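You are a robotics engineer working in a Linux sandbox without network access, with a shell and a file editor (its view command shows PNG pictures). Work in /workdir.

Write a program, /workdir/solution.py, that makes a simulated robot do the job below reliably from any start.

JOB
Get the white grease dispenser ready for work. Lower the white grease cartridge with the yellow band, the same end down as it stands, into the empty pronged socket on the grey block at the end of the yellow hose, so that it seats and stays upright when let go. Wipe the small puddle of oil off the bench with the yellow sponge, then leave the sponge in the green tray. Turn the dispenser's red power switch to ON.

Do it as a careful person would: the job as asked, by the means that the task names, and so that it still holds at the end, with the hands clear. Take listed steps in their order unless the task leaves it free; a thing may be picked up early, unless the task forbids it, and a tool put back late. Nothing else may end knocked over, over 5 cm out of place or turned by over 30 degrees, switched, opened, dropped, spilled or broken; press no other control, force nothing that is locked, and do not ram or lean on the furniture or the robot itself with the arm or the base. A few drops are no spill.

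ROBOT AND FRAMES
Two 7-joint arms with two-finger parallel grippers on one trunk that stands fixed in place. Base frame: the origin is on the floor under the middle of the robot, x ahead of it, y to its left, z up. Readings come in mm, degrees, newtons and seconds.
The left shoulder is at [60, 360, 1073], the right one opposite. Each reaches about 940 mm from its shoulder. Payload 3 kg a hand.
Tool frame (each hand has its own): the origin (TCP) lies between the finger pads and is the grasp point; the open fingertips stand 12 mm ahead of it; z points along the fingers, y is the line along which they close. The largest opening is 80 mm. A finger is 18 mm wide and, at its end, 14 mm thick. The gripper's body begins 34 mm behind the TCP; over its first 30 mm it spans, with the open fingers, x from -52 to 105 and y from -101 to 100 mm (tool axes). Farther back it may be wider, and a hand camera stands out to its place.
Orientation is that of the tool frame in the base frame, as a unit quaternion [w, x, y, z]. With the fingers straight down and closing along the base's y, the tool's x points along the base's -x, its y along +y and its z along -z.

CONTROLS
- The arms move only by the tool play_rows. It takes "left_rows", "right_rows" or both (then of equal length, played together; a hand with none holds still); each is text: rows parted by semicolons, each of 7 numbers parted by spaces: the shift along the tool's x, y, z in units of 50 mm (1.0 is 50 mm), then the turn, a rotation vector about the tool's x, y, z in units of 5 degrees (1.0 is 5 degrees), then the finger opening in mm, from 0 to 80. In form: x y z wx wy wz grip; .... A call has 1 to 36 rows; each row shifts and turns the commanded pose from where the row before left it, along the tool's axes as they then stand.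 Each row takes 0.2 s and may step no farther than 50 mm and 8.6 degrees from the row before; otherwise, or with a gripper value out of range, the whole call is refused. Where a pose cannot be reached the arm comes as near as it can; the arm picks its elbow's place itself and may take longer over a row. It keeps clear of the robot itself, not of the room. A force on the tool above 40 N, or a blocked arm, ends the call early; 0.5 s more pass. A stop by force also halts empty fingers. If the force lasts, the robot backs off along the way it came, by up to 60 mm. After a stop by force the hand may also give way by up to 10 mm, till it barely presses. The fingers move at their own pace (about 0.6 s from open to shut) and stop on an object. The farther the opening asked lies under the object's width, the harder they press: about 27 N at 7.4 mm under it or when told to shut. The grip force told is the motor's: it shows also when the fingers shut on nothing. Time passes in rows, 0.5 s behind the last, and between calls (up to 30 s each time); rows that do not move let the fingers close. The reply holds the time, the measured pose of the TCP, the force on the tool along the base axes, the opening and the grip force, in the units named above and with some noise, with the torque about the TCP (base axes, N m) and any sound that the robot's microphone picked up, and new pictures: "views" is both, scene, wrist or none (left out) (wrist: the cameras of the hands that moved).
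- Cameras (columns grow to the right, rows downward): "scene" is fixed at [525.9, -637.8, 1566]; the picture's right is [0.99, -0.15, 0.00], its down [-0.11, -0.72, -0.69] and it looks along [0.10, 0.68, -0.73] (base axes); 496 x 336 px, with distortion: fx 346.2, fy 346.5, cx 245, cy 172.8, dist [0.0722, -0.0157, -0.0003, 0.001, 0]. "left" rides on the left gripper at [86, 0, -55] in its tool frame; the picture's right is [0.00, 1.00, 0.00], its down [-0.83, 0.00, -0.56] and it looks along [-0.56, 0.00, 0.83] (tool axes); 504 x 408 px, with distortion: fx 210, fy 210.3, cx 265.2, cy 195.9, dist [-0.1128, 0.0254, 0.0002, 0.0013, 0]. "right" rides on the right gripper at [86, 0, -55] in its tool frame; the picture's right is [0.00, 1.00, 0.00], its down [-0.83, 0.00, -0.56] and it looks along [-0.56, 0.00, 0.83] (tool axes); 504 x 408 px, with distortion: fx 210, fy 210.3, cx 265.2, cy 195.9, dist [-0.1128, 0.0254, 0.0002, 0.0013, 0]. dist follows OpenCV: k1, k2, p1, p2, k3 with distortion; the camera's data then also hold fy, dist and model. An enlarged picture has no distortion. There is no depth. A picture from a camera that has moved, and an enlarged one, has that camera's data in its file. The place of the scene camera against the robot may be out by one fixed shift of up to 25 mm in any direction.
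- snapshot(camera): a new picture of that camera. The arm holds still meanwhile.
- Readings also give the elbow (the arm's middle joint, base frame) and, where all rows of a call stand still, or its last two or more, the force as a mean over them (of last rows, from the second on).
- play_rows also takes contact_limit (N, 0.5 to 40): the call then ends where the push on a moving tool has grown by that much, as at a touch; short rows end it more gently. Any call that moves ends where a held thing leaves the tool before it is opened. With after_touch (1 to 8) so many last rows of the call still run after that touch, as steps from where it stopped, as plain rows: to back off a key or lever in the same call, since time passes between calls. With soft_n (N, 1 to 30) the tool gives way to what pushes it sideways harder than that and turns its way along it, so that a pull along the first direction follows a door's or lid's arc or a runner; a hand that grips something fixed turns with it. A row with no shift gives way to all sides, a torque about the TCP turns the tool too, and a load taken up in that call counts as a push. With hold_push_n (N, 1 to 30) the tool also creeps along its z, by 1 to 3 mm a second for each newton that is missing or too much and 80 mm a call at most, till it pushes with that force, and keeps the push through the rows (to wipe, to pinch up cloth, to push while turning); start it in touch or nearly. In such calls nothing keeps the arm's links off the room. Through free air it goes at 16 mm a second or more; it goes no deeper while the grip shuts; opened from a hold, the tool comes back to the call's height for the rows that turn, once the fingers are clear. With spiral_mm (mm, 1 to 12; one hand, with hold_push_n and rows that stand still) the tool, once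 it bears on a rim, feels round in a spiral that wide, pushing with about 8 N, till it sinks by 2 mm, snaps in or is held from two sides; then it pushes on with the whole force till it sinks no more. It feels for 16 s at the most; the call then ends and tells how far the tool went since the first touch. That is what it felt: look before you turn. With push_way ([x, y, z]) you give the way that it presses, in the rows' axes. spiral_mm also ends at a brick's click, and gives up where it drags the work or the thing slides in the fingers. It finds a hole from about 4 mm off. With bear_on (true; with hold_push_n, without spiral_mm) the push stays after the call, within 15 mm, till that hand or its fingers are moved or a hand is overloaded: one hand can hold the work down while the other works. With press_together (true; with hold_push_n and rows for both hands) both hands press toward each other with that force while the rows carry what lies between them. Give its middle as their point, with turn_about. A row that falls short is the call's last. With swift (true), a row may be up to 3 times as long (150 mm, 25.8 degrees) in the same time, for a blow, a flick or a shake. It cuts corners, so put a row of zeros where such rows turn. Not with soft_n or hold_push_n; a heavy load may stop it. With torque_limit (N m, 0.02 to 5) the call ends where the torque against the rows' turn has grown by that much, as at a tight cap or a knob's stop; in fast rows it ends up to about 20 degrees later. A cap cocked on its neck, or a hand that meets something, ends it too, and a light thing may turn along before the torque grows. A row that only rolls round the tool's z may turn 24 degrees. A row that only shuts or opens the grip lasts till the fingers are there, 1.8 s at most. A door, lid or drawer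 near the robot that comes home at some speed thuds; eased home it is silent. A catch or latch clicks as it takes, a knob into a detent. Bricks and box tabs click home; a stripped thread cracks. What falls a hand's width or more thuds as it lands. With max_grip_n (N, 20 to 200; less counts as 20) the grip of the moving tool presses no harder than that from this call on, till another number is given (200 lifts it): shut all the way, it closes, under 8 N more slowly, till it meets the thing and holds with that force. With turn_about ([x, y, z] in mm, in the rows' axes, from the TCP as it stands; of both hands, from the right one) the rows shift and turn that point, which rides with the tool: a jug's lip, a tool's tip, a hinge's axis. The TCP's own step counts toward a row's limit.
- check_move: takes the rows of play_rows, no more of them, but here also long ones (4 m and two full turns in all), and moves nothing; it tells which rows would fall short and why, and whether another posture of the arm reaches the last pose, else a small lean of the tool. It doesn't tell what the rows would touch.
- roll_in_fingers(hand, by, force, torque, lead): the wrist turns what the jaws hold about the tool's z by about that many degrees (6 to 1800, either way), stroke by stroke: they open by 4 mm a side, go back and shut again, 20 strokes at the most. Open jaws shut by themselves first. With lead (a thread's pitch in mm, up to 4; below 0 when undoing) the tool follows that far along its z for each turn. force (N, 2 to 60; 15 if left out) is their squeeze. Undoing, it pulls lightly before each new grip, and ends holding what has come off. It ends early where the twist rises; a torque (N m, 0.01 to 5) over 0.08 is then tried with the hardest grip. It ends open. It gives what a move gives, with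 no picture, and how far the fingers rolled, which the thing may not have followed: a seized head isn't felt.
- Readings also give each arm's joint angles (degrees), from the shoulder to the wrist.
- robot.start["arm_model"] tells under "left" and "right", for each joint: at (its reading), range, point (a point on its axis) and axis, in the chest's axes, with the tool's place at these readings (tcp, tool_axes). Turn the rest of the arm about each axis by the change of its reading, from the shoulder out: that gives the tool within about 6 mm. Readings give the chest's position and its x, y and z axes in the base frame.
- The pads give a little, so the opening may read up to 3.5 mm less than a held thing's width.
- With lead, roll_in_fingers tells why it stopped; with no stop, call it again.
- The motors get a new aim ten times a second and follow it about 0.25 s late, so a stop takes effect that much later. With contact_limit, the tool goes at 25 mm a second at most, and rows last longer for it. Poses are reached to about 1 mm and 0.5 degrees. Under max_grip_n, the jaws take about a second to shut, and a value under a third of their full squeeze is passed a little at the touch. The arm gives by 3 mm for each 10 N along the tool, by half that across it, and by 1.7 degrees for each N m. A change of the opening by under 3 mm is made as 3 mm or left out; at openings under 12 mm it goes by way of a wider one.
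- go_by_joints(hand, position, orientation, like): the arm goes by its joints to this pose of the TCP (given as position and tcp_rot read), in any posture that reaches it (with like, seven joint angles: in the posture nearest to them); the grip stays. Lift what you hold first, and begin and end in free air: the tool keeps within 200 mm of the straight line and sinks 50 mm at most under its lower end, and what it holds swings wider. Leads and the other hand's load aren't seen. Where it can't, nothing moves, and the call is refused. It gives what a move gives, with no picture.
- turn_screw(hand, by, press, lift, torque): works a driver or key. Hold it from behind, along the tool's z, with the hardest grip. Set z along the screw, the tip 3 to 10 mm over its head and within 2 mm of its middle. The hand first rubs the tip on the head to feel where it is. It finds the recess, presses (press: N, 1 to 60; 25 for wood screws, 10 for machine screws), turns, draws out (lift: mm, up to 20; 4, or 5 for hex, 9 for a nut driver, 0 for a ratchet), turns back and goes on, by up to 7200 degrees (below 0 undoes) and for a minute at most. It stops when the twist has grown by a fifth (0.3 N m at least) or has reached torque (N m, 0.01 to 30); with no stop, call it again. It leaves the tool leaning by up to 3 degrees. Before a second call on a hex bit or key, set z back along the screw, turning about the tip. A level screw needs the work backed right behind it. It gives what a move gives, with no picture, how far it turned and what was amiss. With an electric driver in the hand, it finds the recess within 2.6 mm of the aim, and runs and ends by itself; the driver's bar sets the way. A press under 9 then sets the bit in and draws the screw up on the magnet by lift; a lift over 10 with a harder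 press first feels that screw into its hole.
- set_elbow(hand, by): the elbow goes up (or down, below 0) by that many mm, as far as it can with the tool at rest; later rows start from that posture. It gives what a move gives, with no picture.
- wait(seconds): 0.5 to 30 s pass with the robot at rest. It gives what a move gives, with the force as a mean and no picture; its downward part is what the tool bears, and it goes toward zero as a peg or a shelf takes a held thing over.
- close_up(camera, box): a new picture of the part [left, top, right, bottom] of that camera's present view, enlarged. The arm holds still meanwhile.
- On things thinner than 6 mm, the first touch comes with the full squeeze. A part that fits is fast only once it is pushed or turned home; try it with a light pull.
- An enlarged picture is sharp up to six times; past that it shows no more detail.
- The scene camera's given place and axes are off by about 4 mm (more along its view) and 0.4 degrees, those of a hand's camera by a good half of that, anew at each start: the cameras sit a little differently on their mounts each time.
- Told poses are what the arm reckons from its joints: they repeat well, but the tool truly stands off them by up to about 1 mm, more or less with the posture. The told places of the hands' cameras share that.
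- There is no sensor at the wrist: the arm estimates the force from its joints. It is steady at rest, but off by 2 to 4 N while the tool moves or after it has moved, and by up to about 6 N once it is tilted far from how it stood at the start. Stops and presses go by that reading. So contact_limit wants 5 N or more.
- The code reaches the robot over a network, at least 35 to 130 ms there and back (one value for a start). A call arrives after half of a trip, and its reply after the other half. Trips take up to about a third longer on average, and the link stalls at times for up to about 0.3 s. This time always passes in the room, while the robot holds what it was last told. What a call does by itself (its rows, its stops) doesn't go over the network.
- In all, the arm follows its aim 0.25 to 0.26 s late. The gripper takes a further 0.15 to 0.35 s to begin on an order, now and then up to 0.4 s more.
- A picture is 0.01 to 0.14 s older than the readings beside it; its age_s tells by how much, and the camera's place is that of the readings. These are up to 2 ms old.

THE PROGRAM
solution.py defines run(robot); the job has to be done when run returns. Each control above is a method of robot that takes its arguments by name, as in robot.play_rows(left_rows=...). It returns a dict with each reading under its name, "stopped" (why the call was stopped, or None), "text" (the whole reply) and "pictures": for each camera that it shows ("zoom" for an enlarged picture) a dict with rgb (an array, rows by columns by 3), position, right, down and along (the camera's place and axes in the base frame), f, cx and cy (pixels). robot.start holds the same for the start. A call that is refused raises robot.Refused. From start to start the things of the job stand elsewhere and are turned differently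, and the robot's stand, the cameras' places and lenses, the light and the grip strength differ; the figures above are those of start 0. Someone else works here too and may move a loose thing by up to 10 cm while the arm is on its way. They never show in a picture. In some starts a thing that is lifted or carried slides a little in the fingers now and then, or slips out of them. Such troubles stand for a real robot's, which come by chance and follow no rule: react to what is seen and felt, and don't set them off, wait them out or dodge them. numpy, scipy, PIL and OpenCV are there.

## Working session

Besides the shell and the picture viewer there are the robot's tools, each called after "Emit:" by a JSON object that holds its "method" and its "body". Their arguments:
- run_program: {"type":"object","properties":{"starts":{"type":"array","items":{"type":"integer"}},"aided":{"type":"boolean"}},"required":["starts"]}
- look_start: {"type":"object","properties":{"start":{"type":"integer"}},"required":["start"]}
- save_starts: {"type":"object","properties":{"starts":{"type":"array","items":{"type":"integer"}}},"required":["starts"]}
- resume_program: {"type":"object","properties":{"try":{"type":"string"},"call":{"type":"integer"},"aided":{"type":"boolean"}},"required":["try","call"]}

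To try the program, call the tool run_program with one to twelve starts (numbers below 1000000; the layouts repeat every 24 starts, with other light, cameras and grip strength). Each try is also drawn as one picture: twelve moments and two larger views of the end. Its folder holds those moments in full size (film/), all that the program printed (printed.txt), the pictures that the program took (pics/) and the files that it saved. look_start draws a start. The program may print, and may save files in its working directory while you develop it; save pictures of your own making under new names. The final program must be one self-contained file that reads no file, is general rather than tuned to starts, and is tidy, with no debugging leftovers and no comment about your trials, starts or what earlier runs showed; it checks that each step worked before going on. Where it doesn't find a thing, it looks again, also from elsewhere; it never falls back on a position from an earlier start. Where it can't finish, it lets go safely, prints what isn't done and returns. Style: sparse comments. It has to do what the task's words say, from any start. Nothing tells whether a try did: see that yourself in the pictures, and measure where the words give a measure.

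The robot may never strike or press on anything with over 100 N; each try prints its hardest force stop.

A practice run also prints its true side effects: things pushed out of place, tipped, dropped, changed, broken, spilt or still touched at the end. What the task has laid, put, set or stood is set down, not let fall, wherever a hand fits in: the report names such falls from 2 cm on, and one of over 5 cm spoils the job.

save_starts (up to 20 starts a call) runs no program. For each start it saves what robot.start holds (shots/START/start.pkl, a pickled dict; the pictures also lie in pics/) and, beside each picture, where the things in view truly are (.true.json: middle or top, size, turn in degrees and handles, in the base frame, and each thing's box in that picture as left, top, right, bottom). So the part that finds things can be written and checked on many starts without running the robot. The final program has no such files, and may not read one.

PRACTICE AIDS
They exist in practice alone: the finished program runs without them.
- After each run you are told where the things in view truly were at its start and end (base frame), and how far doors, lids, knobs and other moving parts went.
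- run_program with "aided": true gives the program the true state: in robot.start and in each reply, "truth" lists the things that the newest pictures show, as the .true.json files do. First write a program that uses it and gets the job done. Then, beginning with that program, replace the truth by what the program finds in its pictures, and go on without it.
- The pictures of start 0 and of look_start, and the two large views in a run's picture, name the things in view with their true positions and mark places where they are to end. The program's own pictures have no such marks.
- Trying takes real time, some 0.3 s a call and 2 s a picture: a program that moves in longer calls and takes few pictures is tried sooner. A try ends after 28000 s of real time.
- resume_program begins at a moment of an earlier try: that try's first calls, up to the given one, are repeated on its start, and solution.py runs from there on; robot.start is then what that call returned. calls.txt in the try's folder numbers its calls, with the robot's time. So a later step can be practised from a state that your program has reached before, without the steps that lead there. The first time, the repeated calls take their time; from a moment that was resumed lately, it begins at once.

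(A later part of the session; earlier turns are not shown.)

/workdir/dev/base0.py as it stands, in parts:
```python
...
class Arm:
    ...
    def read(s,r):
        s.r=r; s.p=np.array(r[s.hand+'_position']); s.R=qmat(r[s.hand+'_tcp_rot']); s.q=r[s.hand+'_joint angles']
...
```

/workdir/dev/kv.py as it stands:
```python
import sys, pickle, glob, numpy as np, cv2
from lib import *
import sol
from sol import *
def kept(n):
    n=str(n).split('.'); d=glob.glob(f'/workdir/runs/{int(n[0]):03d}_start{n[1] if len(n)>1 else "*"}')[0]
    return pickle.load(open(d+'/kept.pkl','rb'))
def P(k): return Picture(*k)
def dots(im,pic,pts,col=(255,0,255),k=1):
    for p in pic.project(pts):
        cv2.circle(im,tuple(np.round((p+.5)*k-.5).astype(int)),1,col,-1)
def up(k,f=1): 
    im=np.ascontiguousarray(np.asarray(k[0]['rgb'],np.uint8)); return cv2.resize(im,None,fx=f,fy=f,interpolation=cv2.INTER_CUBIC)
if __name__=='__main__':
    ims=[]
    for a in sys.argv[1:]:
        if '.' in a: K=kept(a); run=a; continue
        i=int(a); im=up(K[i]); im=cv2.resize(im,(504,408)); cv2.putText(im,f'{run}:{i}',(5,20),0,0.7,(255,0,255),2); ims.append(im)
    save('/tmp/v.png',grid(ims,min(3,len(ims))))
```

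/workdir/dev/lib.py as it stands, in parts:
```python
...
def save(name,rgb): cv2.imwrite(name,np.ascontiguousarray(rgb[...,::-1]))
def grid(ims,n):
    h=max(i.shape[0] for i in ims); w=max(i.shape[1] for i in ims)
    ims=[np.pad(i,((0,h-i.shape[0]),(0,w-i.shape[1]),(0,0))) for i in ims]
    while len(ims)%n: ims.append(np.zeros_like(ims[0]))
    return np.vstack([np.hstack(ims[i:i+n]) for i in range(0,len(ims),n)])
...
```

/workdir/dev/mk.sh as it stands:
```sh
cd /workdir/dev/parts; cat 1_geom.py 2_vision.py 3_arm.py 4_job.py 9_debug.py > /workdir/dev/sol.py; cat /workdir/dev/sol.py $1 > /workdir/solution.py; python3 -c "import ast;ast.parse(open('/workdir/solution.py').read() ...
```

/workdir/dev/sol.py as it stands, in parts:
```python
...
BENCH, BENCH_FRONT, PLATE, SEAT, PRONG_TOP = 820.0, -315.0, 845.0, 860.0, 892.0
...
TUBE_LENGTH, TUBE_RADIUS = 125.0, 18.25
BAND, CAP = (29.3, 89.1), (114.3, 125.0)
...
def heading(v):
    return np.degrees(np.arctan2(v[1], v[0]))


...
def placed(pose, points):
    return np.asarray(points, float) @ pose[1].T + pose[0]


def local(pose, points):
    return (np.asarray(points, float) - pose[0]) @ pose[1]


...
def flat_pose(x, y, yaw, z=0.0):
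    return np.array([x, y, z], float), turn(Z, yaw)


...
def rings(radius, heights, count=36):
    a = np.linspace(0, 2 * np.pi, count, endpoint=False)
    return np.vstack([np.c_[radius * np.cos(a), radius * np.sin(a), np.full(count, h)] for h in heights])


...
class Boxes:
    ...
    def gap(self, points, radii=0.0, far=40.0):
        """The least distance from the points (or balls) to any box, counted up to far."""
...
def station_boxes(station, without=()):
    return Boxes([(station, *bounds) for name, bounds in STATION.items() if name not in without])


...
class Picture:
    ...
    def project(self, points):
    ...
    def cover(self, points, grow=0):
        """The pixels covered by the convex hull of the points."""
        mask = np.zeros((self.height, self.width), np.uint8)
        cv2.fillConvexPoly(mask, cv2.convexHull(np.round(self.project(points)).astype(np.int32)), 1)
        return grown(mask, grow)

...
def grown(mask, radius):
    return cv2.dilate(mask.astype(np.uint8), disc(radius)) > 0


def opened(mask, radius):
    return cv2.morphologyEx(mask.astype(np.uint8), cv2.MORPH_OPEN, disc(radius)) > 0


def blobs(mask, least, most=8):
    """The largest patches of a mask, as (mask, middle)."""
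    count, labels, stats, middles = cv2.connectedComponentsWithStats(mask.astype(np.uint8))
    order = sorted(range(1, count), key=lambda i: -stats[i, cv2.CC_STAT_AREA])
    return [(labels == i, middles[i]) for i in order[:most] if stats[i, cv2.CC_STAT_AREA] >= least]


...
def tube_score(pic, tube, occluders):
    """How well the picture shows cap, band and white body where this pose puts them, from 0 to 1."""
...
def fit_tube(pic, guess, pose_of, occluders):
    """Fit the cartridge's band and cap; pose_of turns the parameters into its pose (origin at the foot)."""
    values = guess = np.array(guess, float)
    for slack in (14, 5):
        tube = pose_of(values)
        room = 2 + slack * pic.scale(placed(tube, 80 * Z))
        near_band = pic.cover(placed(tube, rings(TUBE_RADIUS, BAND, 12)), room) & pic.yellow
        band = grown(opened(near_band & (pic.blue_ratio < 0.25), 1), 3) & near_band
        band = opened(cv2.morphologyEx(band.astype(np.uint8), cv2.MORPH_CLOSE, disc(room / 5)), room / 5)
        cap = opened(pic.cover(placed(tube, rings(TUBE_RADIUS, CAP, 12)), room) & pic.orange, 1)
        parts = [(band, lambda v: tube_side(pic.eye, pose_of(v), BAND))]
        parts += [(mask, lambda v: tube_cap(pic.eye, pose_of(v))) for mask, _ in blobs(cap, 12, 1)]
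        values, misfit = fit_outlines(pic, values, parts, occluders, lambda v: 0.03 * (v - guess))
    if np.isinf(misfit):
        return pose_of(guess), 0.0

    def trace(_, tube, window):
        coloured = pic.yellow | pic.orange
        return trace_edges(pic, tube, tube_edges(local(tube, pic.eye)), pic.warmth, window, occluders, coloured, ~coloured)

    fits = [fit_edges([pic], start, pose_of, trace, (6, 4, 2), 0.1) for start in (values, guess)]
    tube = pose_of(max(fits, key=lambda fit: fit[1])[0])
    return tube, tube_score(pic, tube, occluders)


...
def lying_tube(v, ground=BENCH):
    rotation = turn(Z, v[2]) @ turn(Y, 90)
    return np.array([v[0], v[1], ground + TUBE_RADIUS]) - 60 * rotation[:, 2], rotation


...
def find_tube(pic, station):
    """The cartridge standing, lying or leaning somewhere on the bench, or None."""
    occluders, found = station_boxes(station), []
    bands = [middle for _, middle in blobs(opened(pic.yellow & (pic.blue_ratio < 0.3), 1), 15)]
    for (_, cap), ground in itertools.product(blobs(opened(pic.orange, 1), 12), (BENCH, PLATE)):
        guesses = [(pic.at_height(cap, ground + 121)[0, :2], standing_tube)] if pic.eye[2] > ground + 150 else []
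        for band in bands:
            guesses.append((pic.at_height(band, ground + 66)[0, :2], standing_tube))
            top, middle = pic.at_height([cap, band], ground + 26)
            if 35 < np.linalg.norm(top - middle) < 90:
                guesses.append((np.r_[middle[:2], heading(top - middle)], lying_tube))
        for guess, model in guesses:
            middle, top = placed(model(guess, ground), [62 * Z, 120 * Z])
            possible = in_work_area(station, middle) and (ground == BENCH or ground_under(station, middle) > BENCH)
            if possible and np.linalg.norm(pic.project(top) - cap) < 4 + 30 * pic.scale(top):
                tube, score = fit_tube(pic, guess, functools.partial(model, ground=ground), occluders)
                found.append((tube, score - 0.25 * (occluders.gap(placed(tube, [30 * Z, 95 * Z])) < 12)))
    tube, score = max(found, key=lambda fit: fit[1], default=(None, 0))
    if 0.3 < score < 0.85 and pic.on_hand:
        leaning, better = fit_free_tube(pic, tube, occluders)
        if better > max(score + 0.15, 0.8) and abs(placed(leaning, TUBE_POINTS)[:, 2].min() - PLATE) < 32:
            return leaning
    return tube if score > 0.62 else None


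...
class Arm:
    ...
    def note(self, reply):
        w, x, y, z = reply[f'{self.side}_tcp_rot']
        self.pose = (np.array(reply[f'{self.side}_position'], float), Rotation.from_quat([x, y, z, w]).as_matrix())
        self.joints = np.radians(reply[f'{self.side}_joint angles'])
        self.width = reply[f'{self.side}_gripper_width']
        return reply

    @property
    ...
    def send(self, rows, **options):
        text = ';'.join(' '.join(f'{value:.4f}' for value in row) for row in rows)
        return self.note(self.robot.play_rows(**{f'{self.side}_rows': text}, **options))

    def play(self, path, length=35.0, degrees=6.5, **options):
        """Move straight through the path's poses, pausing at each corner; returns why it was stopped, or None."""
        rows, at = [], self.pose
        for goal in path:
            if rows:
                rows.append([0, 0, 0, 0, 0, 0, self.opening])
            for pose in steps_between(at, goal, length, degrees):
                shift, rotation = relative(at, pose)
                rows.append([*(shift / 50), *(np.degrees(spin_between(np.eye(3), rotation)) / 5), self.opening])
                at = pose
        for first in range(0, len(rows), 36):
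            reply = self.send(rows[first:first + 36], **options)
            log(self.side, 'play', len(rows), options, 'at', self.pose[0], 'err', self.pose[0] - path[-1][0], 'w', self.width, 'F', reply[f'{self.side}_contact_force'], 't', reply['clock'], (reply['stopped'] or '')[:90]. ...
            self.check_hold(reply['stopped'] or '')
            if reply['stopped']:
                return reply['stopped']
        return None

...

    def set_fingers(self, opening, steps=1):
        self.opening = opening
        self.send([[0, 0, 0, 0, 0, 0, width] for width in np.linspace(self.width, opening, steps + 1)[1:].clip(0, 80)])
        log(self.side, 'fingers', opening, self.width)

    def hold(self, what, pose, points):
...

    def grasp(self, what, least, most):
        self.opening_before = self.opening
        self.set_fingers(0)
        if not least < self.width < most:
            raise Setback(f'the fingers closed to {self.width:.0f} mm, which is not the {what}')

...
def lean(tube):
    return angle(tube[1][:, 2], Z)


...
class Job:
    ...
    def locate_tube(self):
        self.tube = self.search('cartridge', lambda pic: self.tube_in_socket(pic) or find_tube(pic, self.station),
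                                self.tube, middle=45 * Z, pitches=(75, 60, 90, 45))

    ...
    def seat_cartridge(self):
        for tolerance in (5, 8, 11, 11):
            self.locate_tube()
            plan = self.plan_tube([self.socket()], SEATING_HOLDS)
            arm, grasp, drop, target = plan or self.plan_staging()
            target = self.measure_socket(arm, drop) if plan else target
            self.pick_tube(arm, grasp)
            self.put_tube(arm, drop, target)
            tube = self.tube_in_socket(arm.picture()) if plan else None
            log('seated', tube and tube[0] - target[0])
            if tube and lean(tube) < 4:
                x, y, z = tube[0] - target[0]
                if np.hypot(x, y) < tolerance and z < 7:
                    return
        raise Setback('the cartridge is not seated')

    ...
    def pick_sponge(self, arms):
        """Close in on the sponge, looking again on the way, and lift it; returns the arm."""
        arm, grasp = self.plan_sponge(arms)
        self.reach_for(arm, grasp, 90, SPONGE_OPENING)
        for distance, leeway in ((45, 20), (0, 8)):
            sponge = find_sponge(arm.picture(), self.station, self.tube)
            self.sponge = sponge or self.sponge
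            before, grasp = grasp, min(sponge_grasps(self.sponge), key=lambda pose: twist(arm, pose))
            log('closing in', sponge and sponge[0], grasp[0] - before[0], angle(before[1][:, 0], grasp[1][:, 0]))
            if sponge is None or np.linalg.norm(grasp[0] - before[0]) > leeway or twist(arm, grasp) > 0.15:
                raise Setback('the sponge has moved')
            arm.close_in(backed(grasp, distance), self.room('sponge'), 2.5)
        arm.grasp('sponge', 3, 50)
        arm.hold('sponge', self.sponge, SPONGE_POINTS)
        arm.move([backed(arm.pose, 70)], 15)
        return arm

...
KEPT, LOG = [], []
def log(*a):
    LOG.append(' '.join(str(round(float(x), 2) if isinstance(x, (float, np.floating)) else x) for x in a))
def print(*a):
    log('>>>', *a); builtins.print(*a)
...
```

```bash
cd /workdir/dev; grep -E 'found cart' ../runs/021_start159/log.txt | sed -n 2,3p; grep -E 'found (sponge|tray)' ../runs/021_start162/log.txt | tail -2; echo; grep -E -B1 'found cart|>>>|seated|foot|in socket|plan' ../runs/021_start158/log.txt | grep -v play | grep -v '^--' | sed -E 's/ +/ /g' | cut -c1-130 | head -48 | tr '\n' '|'; echo;  grep -E -B1 'closing in|found cart|plan' ../runs/021_start163/log.txt | grep -v play | grep -v '^--' | sed -E 's/ +/ /g' | cut -c1-150 | sed -n 8,30p; grep -n -B3 'found cart' ../runs/021_start159/log.txt | grep pic | tr '\n' ' ';  grep -n -B3 'found sponge' ../runs/021_start162/log.txt | grep pic | tr '\n' ' '
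```

```text
found cartridge [833.05 320.84 838.25] [-57.94 257.29 838.25] 143.18 [-0.8  0.6  0. ]
found cartridge [833.12 320.61 838.25] [-57.87 257.06 838.25] 143.13 [-0.8  0.6  0. ]
found sponge [706.43   0.32 835.  ] [-184.91 -113.34  835.  ] 164.43 [0. 0. 1.]
found tray [ 667.73 -156.62  820.  ] [-224.37 -270.09  820.  ] 119.52 [0. 0. 1.]

 pic 3|found cartridge [375.99 784.4 820. ] [-19.47 278.24 820. ] 0.0 [0. 0. 1.]|plan left grasp [-0.41 0.49 -0.77] x [ 0.49 -0.59 -0.64] at [ 0. 0. 106.] gap 23.09 drop [ 0.63 0.11 -0.77] to [586.1 600.95 860. |carry 0|>>> TEST DROP cartridge [ -14. 190. 1070.]|>>> seat_cartridge: the cartridge slipped out of the fingers| pic 11|in socket [ 0. 0. 860.] [0. 0. 1.] 0.0| pic 12|in socket [ 0. 0. 860.] [0. 0. 1.] 0.0| pic 15|in socket [ 0. 0. 860.] [0. 0. 1.] 0.0| pic 18|>>> seat_cartridge: the cartridge is nowhere to be seen| pic 21|in socket [ 0. 0. 860.] [0. 0. 1.] 0.0| pic 22|in socket [ 0. 0. 860.] [0. 0. 1.] 0.0| pic 25|in socket [ 0. 0. 860.] [0. 0. 1.] 0.0| pic 27|found cartridge [438.57 755.31 838.25] [ 3.93 210.93 838.25] 69.49 [0.35 0.94 0. ]|plan left grasp [-0.23 0.08 -0.97] x [-0.35 -0.94 -0. ] at [-4.85 -1.21 10. ] gap 15.63 drop [-0.1 -0.08 -0.99] to [431.22 577.6 8|foot [ 0.26 -0.37 -0.03]|seated None| pic 30|in socket [ 0. 0. 860.] [0. 0. 1.] 0.0|found cartridge [430.11 576.06 838.25] [-128.73 90.09 838.25] 127.19 [-0.6 0.8 0. ]|plan left grasp [ 0.3 -0.2 -0.93] x [ 0.53 -0.77 0.34] at [ -4.96 0.61 106. ] gap 36.02 drop [ 0.94 0. -0.34] to [584.85 603.3 860|in hand [ 0.13 -0.3 0.15] grip [-2.17 -0.11 9.49] [-0.01 0. 1. ] 0.63|foot [ 0.45 -0.04 -1.92]| pic 38|in socket [ 6.96 -1.88 859.22] [-0.01 0.02 1. ] 0.82|seated [ 6.55 2.97 -2.53]|>>> TEST DROP sponge [-228. 35. 906.]|>>> wipe_oil: the sponge slipped out of the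 fingers|>>> [True, True, True, True]|
 pic 10
found cartridge [766.06 174.04 838.25] [-121.22 157.86 838.25] -111.64 [-0.37 -0.93 0. ]
plan left grasp [-0.22 -0.23 -0.95] x [ 0.32 0.9 -0.29] at [-4.96 0.61 37. ] gap 18.09 drop [ 0.08 0.28 -0.96] to [751.47 108.32 838.25] [0.26 0.96 0.
 pic 11
closing in [766.06 174.04 838.25] [0. 0. 0.] 0.0
 pic 12
found cartridge [765.76 174.35 838.25] [-121.52 158.17 838.25] -111.49 [-0.37 -0.93 0. ]
plan left grasp [-0.22 -0.23 -0.95] x [ 0.32 0.9 -0.29] at [-4.96 0.61 37. ] gap 17.91 drop [ 0.08 0.28 -0.96] to [751.47 108.32 838.25] [0.26 0.96 0.
 pic 13
closing in [765.76 174.35 838.25] [0. 0. 0.] 0.0
 pic 14
found cartridge [766.19 173.99 838.25] [-121.09 157.81 838.25] -112.21 [-0.38 -0.93 0. ]
plan left grasp [-0.22 -0.23 -0.95] x [ 0.33 0.9 -0.29] at [-4.96 0.61 37. ] gap 17.98 drop [ 0.08 0.28 -0.96] to [751.47 108.32 838.25] [0.26 0.96 0.
 pic 15
closing in [770.79 175.11 835.5 ] [ 4.07 1.28 -3.12] 0.76
 pic 16
closing in [771.56 176.3 836.01] [ 0.75 1.18 -2.74] 0.94
in socket [ 0. 0. 860.] [0. 0. 1.] 0.0
found cartridge [746.48 113.55 838.25] [-141.14 97.48 838.25] 73.08 [0.29 0.96 0. ]
plan left grasp [ 0. 0. -1.] x [0.29 0.96 0. ] at [-5. 0. 95.] gap 30.7 drop [ 0.64 -0.77 0. ] to [767.32 166.19 820. ] [0. 0. 1.]
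 pic 18
closing in [753.18 115.88 833.43] [ 4.68 2.8 -2.85] 0.98
 pic 19
7-  pic 3 36-  pic 9 38-  pic 10 44-  pic 11 50-  pic 12 56-  pic 13 83-  pic 21 120-  pic 27 136-  pic 31 151-  pic 35 167-  pic 39 
```

```bash
cd /workdir/dev; python3 kv.py 21.159 10 21.162 27 21.163 11 21.158 9 10 13 | tail -1; sed -n '/TEST DROP cart/,/nowhere/p' ../runs/021_start158/log.txt | grep -v '^   at' | sed -E 's/ err .*//; s/ +/ /g' | tr '\n' '|'; echo; sed -n '/found cartridge \[430/,/^seated/p' ../runs/021_start158/log.txt | sed -E 's/ +/ /g' | cut -c1-140 | tail -19
```

```text
>>> TEST DROP cartridge [ -14. 190. 1070.]|left play 33 {} at [ 440.5 728.1 1070.7]|>>> seat_cartridge: the cartridge slipped out of the fingers|left fingers 60.0 60.1|left play 5 {'contact_limit': 10} at [ 442.4 696. 1109. ]|left play 7 {} at [ 315.1 707.7 1077.5]| pic 9| pic 10|left play 4 {} at [ 321. 588.2 1128. ]| pic 11|in socket [ 0. 0. 860.] [0. 0. 1.] 0.0|left play 12 {} at [ 557. 269.2 1129.1]| pic 12|in socket [ 0. 0. 860.] [0. 0. 1.] 0.0|left play 17 {} at [ 129.3 683.6 1128.4]| pic 13|left play 10 {} at [ 450. 715.3 1126.7]| pic 14|left play 4 {} at [ 411.2 710.2 1050.6]| pic 15|in socket [ 0. 0. 860.] [0. 0. 1.] 0.0|left play 9 {} at [ 494.2 434.3 1128. ]| pic 16|left play 9 {} at [ 408.7 705.8 1051.4]| pic 17|left play 19 {} at [ 708.6 119. 1125.2]|left play 1 {} at [ 709.7 121.7 1128. ]| pic 18|>>> seat_cartridge: the cartridge is nowhere to be seen|
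left fingers 0 35.5
left play 8 {} at [364.2 662.7 937.9] err [-0.1 0.7 1. ] w 35.5 F [1.7, 0.4, -0.8] t 143.5 
 pic 35
in hand [-0.7 0.38 1.48] grip [-2.56 -0.13 7.97] [-0.6 0.8 -0.02] 0.78
carry -12
left play 38 {} at [ 576.6 607.6 1052.9] err [ 0.67 0.89 33.81] w 35.5 F [0.9, 1.8, -1.4] t 152.5 
left play 38 {} at [ 576.4 607.4 1019. ] err [ 0.47 0.69 -0.09] w 35.5 F [1.8, 1.5, -0.7] t 153.5 
 pic 36
in hand [ 1.77 0.32 -3.53] grip [-2.37 0.19 9.6 ] [ 0.05 -0.01 1. ] 0.67
left play 1 {} at [ 574.6 606.8 1012.3] err [0.22 0.08 0.27] w 35.5 F [-0.1, 1.4, -0.8] t 154.7 
left play 14 {'contact_limit': 6} at [574.1 607.3 965.2] err [-0.28 0.58 5.17] w 35.5 F [0.5, 0.7, 0.9] t 158.2 stopped in row 14 (left hand
 pic 37
in hand [ 0.13 -0.3 0.15] grip [-2.17 -0.11 9.49] [-0.01 0. 1. ] 0.63
foot [ 0.45 -0.04 -1.92]
left fingers 60.0 60.5
left play 7 {} at [508.3 620.5 983.7] err [ 0.22 -0.33 -0.28] w 60.5 F [3.0, 1.5, 0.4] t 162.5 
 pic 38
in socket [ 6.96 -1.88 859.22] [-0.01 0.02 1. ] 0.82
seated [ 6.55 2.97 -2.53]
```

View /tmp/v.png

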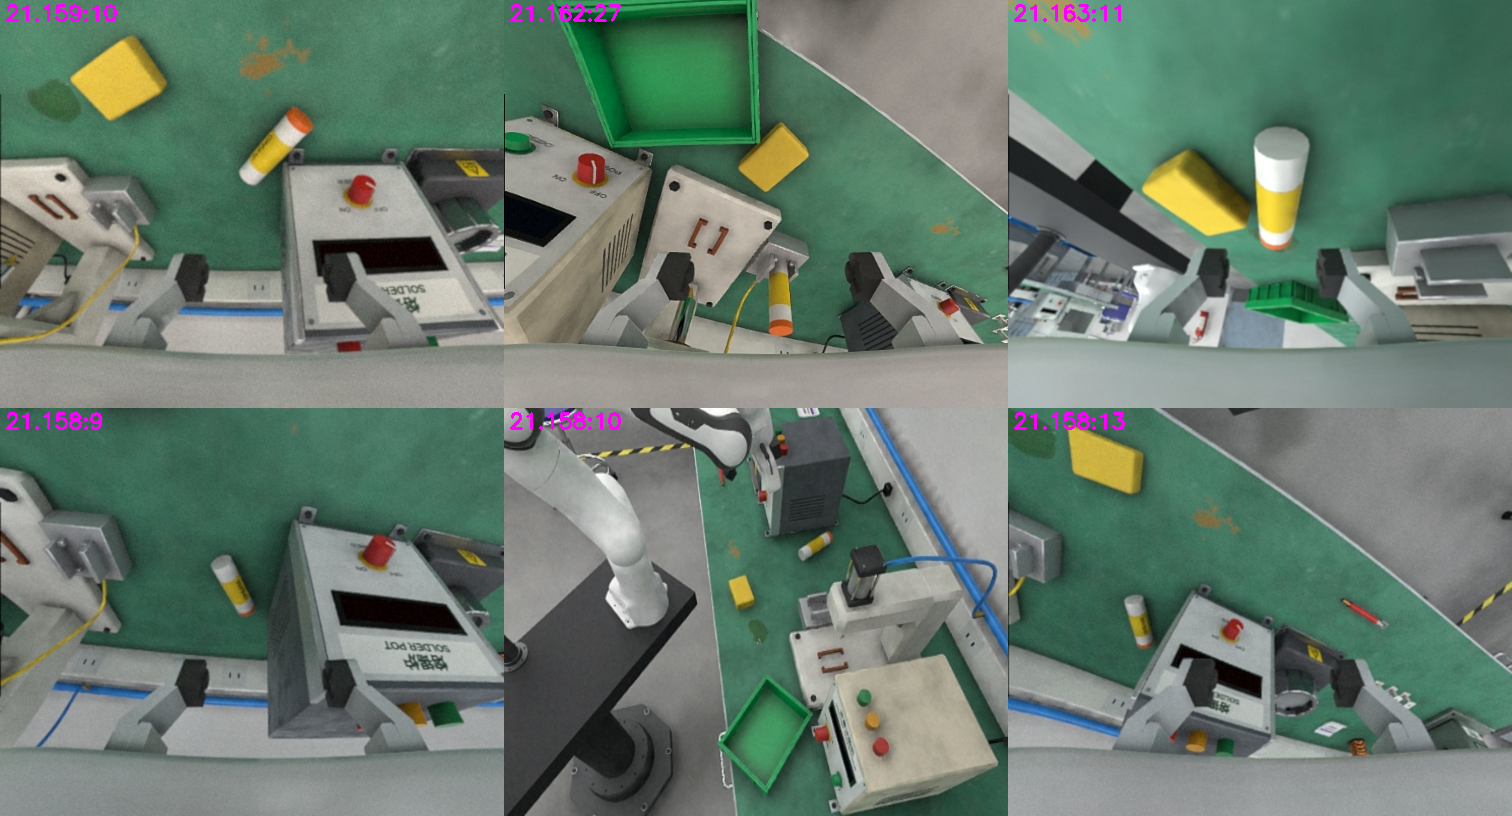

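```bash
cd /workdir/dev; cat > ts.py <<'E'
from kv import *
import re
def station_of(run):
    n=run.split('.'); d=glob.glob(f'/workdir/runs/{int(n[0]):03d}_start{n[1]}')[0]; L=open(d+'/log.txt').read().split('\n')
    o=[l for l in L if l.startswith('station')][0]; v=[float(x) for x in re.findall(r'-?\d+\.?\d*(?:e-?\d+)?',o)]; return flat_pose(v[0],v[1],v[3]),L
if __name__=='__main__':
  ims=[]
  for run,i,c in (('21.163',11,(766,174,838)),('21.158',9,(459,812,838)),('21.158',13,(459,812,838)),('21.158',15,(459,812,838)),('21.158',10,(459,812,838))):
    K=kept(run); st,L=station_of(run); pic=P(K[i]); t=find_tube(pic,st)
    if run=='21.163': c=placed(lying_tube([744,118,-111.6]),60*Z)
    u,v=pic.project(np.array(c,float)).astype(int)
    im=up(K[i]); a=im.copy(); a[pic.yellow]=(0,255,255); a[pic.yellow&(pic.blue_ratio<0.3)]=(0,120,255); a[pic.yellow&(pic.blue_ratio<0.25)]=(0,0,255); a[pic.orange]=(255,0,0); a[~pic.clear]//=2
    ims+= [cv2.resize(np.vstack([x[max(v-60,0):v+60,u-60:u+60] for x in (im,a)]),None,fx=2.5,fy=2.5,interpolation=cv2.INTER_NEAREST)]
    builtins.print(run,i,t and t[0],np.percentile(pic.blue_ratio[v-6:v+6,u-4:u+4],[10,50,90]))
  save('/tmp/v.png',grid(ims,5))
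E
python3 ts.py
```

```text
21.163 11 None [0.28 0.29 0.3 ]
21.158 9 None [0.21 0.23 0.39]
21.158 13 None [0.21 0.24 0.55]
21.158 15 None [0.22 0.23 0.27]
21.158 10 None [0.22 0.31 0.75]
```

View /tmp/v.png

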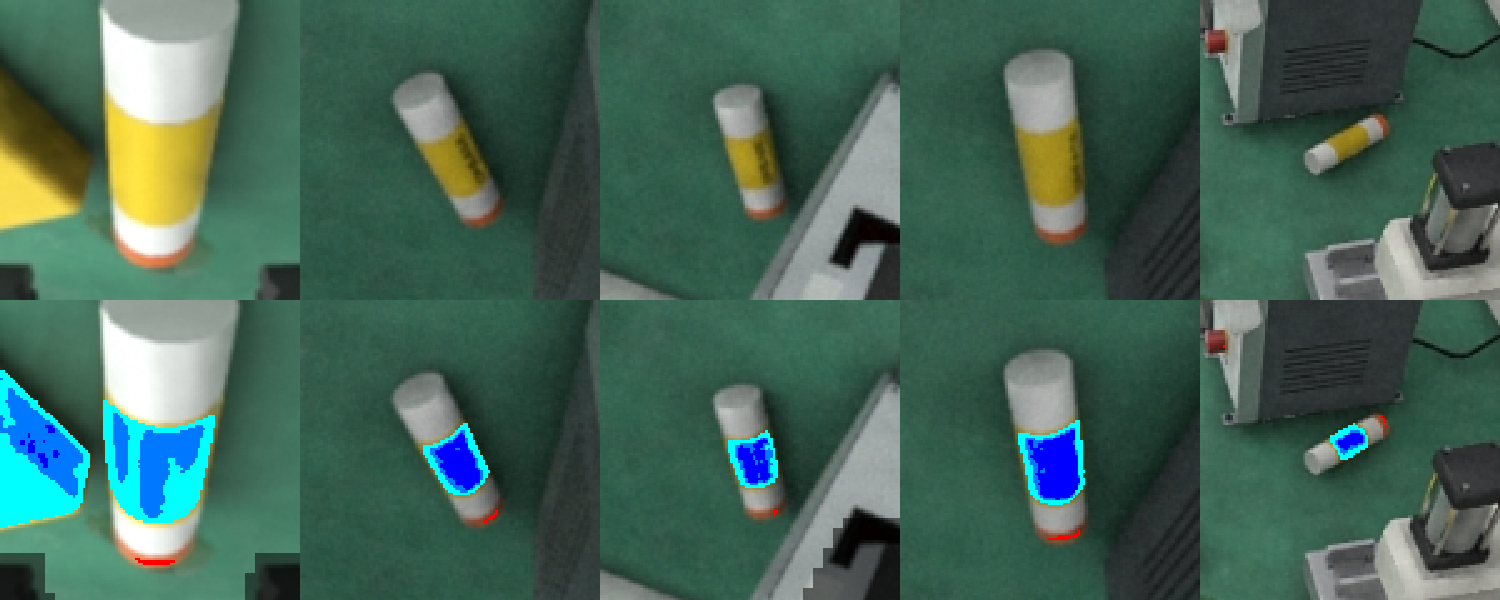

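```bash
cd /workdir/dev; cp sol.py sol_old.py; cat > ed.py <<'E'
def sub(f,a,b):
    s=open(f).read(); assert s.count(a)==1,(f,a,s.count(a)); open(f,'w').write(s.replace(a,b))
G,V,A,J=['/workdir/dev/parts/'+n for n in ('1_geom.py','2_vision.py','3_arm.py','4_job.py')]
E
python3 - <<'E'
from ed import *
sub(V,'''        near_band = pic.cover(placed(tube, rings(TUBE_RADIUS, BAND, 12)), room) & pic.yellow
        band = grown(opened(near_band & (pic.blue_ratio < 0.25), 1), 3) & near_band
''','''        near_band = pic.cover(placed(tube, rings(TUBE_RADIUS, BAND, 12)), room) & pic.yellow
        deep = max(np.percentile(np.r_[pic.blue_ratio[near_band], 0], 25) + 0.025, 0.25)
        band = grown(opened(near_band & (pic.blue_ratio < deep), 1), 3) & near_band
''')
sub(V,'''    bands = [middle for _, middle in blobs(opened(pic.yellow & (pic.blue_ratio < 0.3), 1), 15)]
    for (_, cap), ground in itertools.product(blobs(opened(pic.orange, 1), 12), (BENCH, PLATE)):
''','''    bands = [middle for deep in (0.28, 0.4) for _, middle in blobs(opened(pic.yellow & (pic.blue_ratio < deep), 1), 15, 5)]
    caps = blobs(opened(pic.orange, 1), 12) + blobs(grown(pic.orange & ~grown(opened(pic.orange, 2), 5), 1), 12)
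    for (_, cap), ground in itertools.product(caps, (BENCH, PLATE)):
''')
sub(V,"found.append((tube, score - 0.25 * (occluders.gap(placed(tube, [30 * Z, 95 * Z])) < 12)))",
"""sunk = pic.on_hand and occluders.gap(placed(tube, [30 * Z, 95 * Z])) < 12
                found.append((tube, score - 0.25 * sunk))""")
sub(A,'''    def set_fingers(self, opening, steps=1):
        self.opening = opening
        self.send([[0, 0, 0, 0, 0, 0, width] for width in np.linspace(self.width, opening, steps + 1)[1:].clip(0, 80)])
        log(self.side, 'fingers', opening, self.width)
''','''    def set_fingers(self, opening, steps=1, **options):
        self.opening = opening
        widths = np.linspace(self.width, opening, steps + 1)[1:].clip(0, 80)
        reply = self.send([[0, 0, 0, 0, 0, 0, width] for width in widths], **options)
        log(self.side, 'fingers', opening, self.width, reply[f'{self.side}_grip_force'])
'''.replace("reply = self.send","self.send").replace(", reply[f'{self.side}_grip_force']",", self.grip"))
sub(A,'''    def grasp(self, what, least, most):
        self.opening_before = self.opening
        self.set_fingers(0)
''','''    def grasp(self, what, least, most, force=200):
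        self.opening_before = self.opening
        self.set_fingers(0, max_grip_n=force)
''')
sub(A,"        self.width = reply[f'{self.side}_gripper_width']\n","        self.width = reply[f'{self.side}_gripper_width']\n        log(setattr(self, 'grip', reply[f'{self.side}_grip_force']))\n")
sub(J,"arm.grasp('sponge', 3, 50)","arm.grasp('sponge', 3, 54, 20)")
sub(J,'''        for tolerance in (5, 8, 11, 11):
            self.locate_tube()
''','''        tolerances = [4.5, 6, 8, 11, 11]
        for _ in tolerances.copy():
            self.locate_tube()
''')
sub(J,"np.hypot(x, y) < tolerance and z < 7","np.hypot(x, y) < tolerances.pop(0) and z < 7")
sub('/workdir/dev/parts/9_debug.py',"def log(*a):\n","def log(*a):\n    if a == (None,): return\n")
E
sh mk.sh; python3 ts.py
cat > reg.py <<'E'
import os; os.environ['OMP_NUM_THREADS']='1'; os.environ['OPENBLAS_NUM_THREADS']='1'
from ts import *
import sol_old,time
from multiprocessing import Pool
cv2.setNumThreads(1)
def one(d):
    run=f"{int(d.split('/')[-1][:3])}.{d.split('start')[1]}"; K=kept(run); st,L=station_of(run); out=[]
    for i,k in enumerate(K[:26]):
        if len(k)>1 and (k[2]<40 or 'dist' not in k[0]): continue
        pic=P(k); t0=time.time(); a=sol_old.find_tube(pic,st); t1=time.time(); b=find_tube(pic,st); t2=time.time()
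        f=lambda t: t and (local(st,placed(t,62*Z)).round().tolist(),round(heading(t[1][:,2])),round(lean(t)),round(tube_score(pic,t,station_boxes(st)),2))
        kind='none' if not a and not b else 'new' if not a else 'lost' if not b else 'same' if np.linalg.norm(placed(a,[0*Z,125*Z])-placed(b,[0*Z,125*Z]),axis=1).max()<10 else 'diff'
        out.append((kind,run,i,'hand' if pic.on_hand else 'scene',f(a),f(b),t1-t0,t2-t1))
    return out
if __name__=='__main__':
    R=sum(Pool(2).map(one,sorted(glob.glob('/workdir/runs/0'+sys.argv[1]+'_start*')),1),[])
    for r in R:
        if r[0] not in('none','same'): builtins.print(*r[:6])
    builtins.print(collections.Counter(r[0] for r in R),np.mean([r[6:] for r in R],0),np.max([r[6:] for r in R],0))
E
timeout 560 python3 reg.py 21
```

```text
21.163 11 [772.83 179.97 838.25] [0.28 0.29 0.3 ]
21.158 9 [437.41 755.84 838.25] [0.21 0.23 0.39]
21.158 13 None [0.21 0.24 0.55]
21.158 15 [438.42 755.34 838.25] [0.22 0.23 0.27]
21.158 10 [423.03 761.18 838.25] [0.22 0.31 0.75]
new 21.155 20 hand None ([4.0, -0.0, 917.0], 15, 1, np.float64(1.0))
new 21.156 23 hand None ([5.0, -0.0, 916.0], -3, 2, np.float64(1.0))
new 21.158 9 hand None ([61.0, 239.0, 838.0], 68, 90, np.float64(0.68))
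new 21.158 10 scene None ([53.0, 257.0, 838.0], 72, 90, np.float64(0.69))
new 21.158 15 hand None ([60.0, 240.0, 838.0], 70, 90, np.float64(0.74))
new 21.158 17 hand None ([60.0, 240.0, 838.0], 69, 90, np.float64(0.68))
new 21.158 19 hand None ([60.0, 240.0, 838.0], 69, 90, np.float64(0.67))
new 21.158 20 scene None ([53.0, 257.0, 838.0], 71, 90, np.float64(0.69))
new 21.158 25 hand None ([61.0, 240.0, 838.0], 69, 90, np.float64(0.75))
new 21.162 20 hand None ([5.0, 1.0, 917.0], 62, 0, np.float64(0.97))
new 21.163 11 hand None ([-138.0, 106.0, 838.0], -113, 90, np.float64(0.7))
new 21.163 13 hand None ([-138.0, 105.0, 838.0], -113, 90, np.float64(0.7))
new 21.164 20 hand None ([16.0, -6.0, 911.0], -7, 3, np.float64(0.96))
Counter({'same': 135, 'none': 53, 'new': 13}) [0.18 0.39] [0.98 2.4 ]
```

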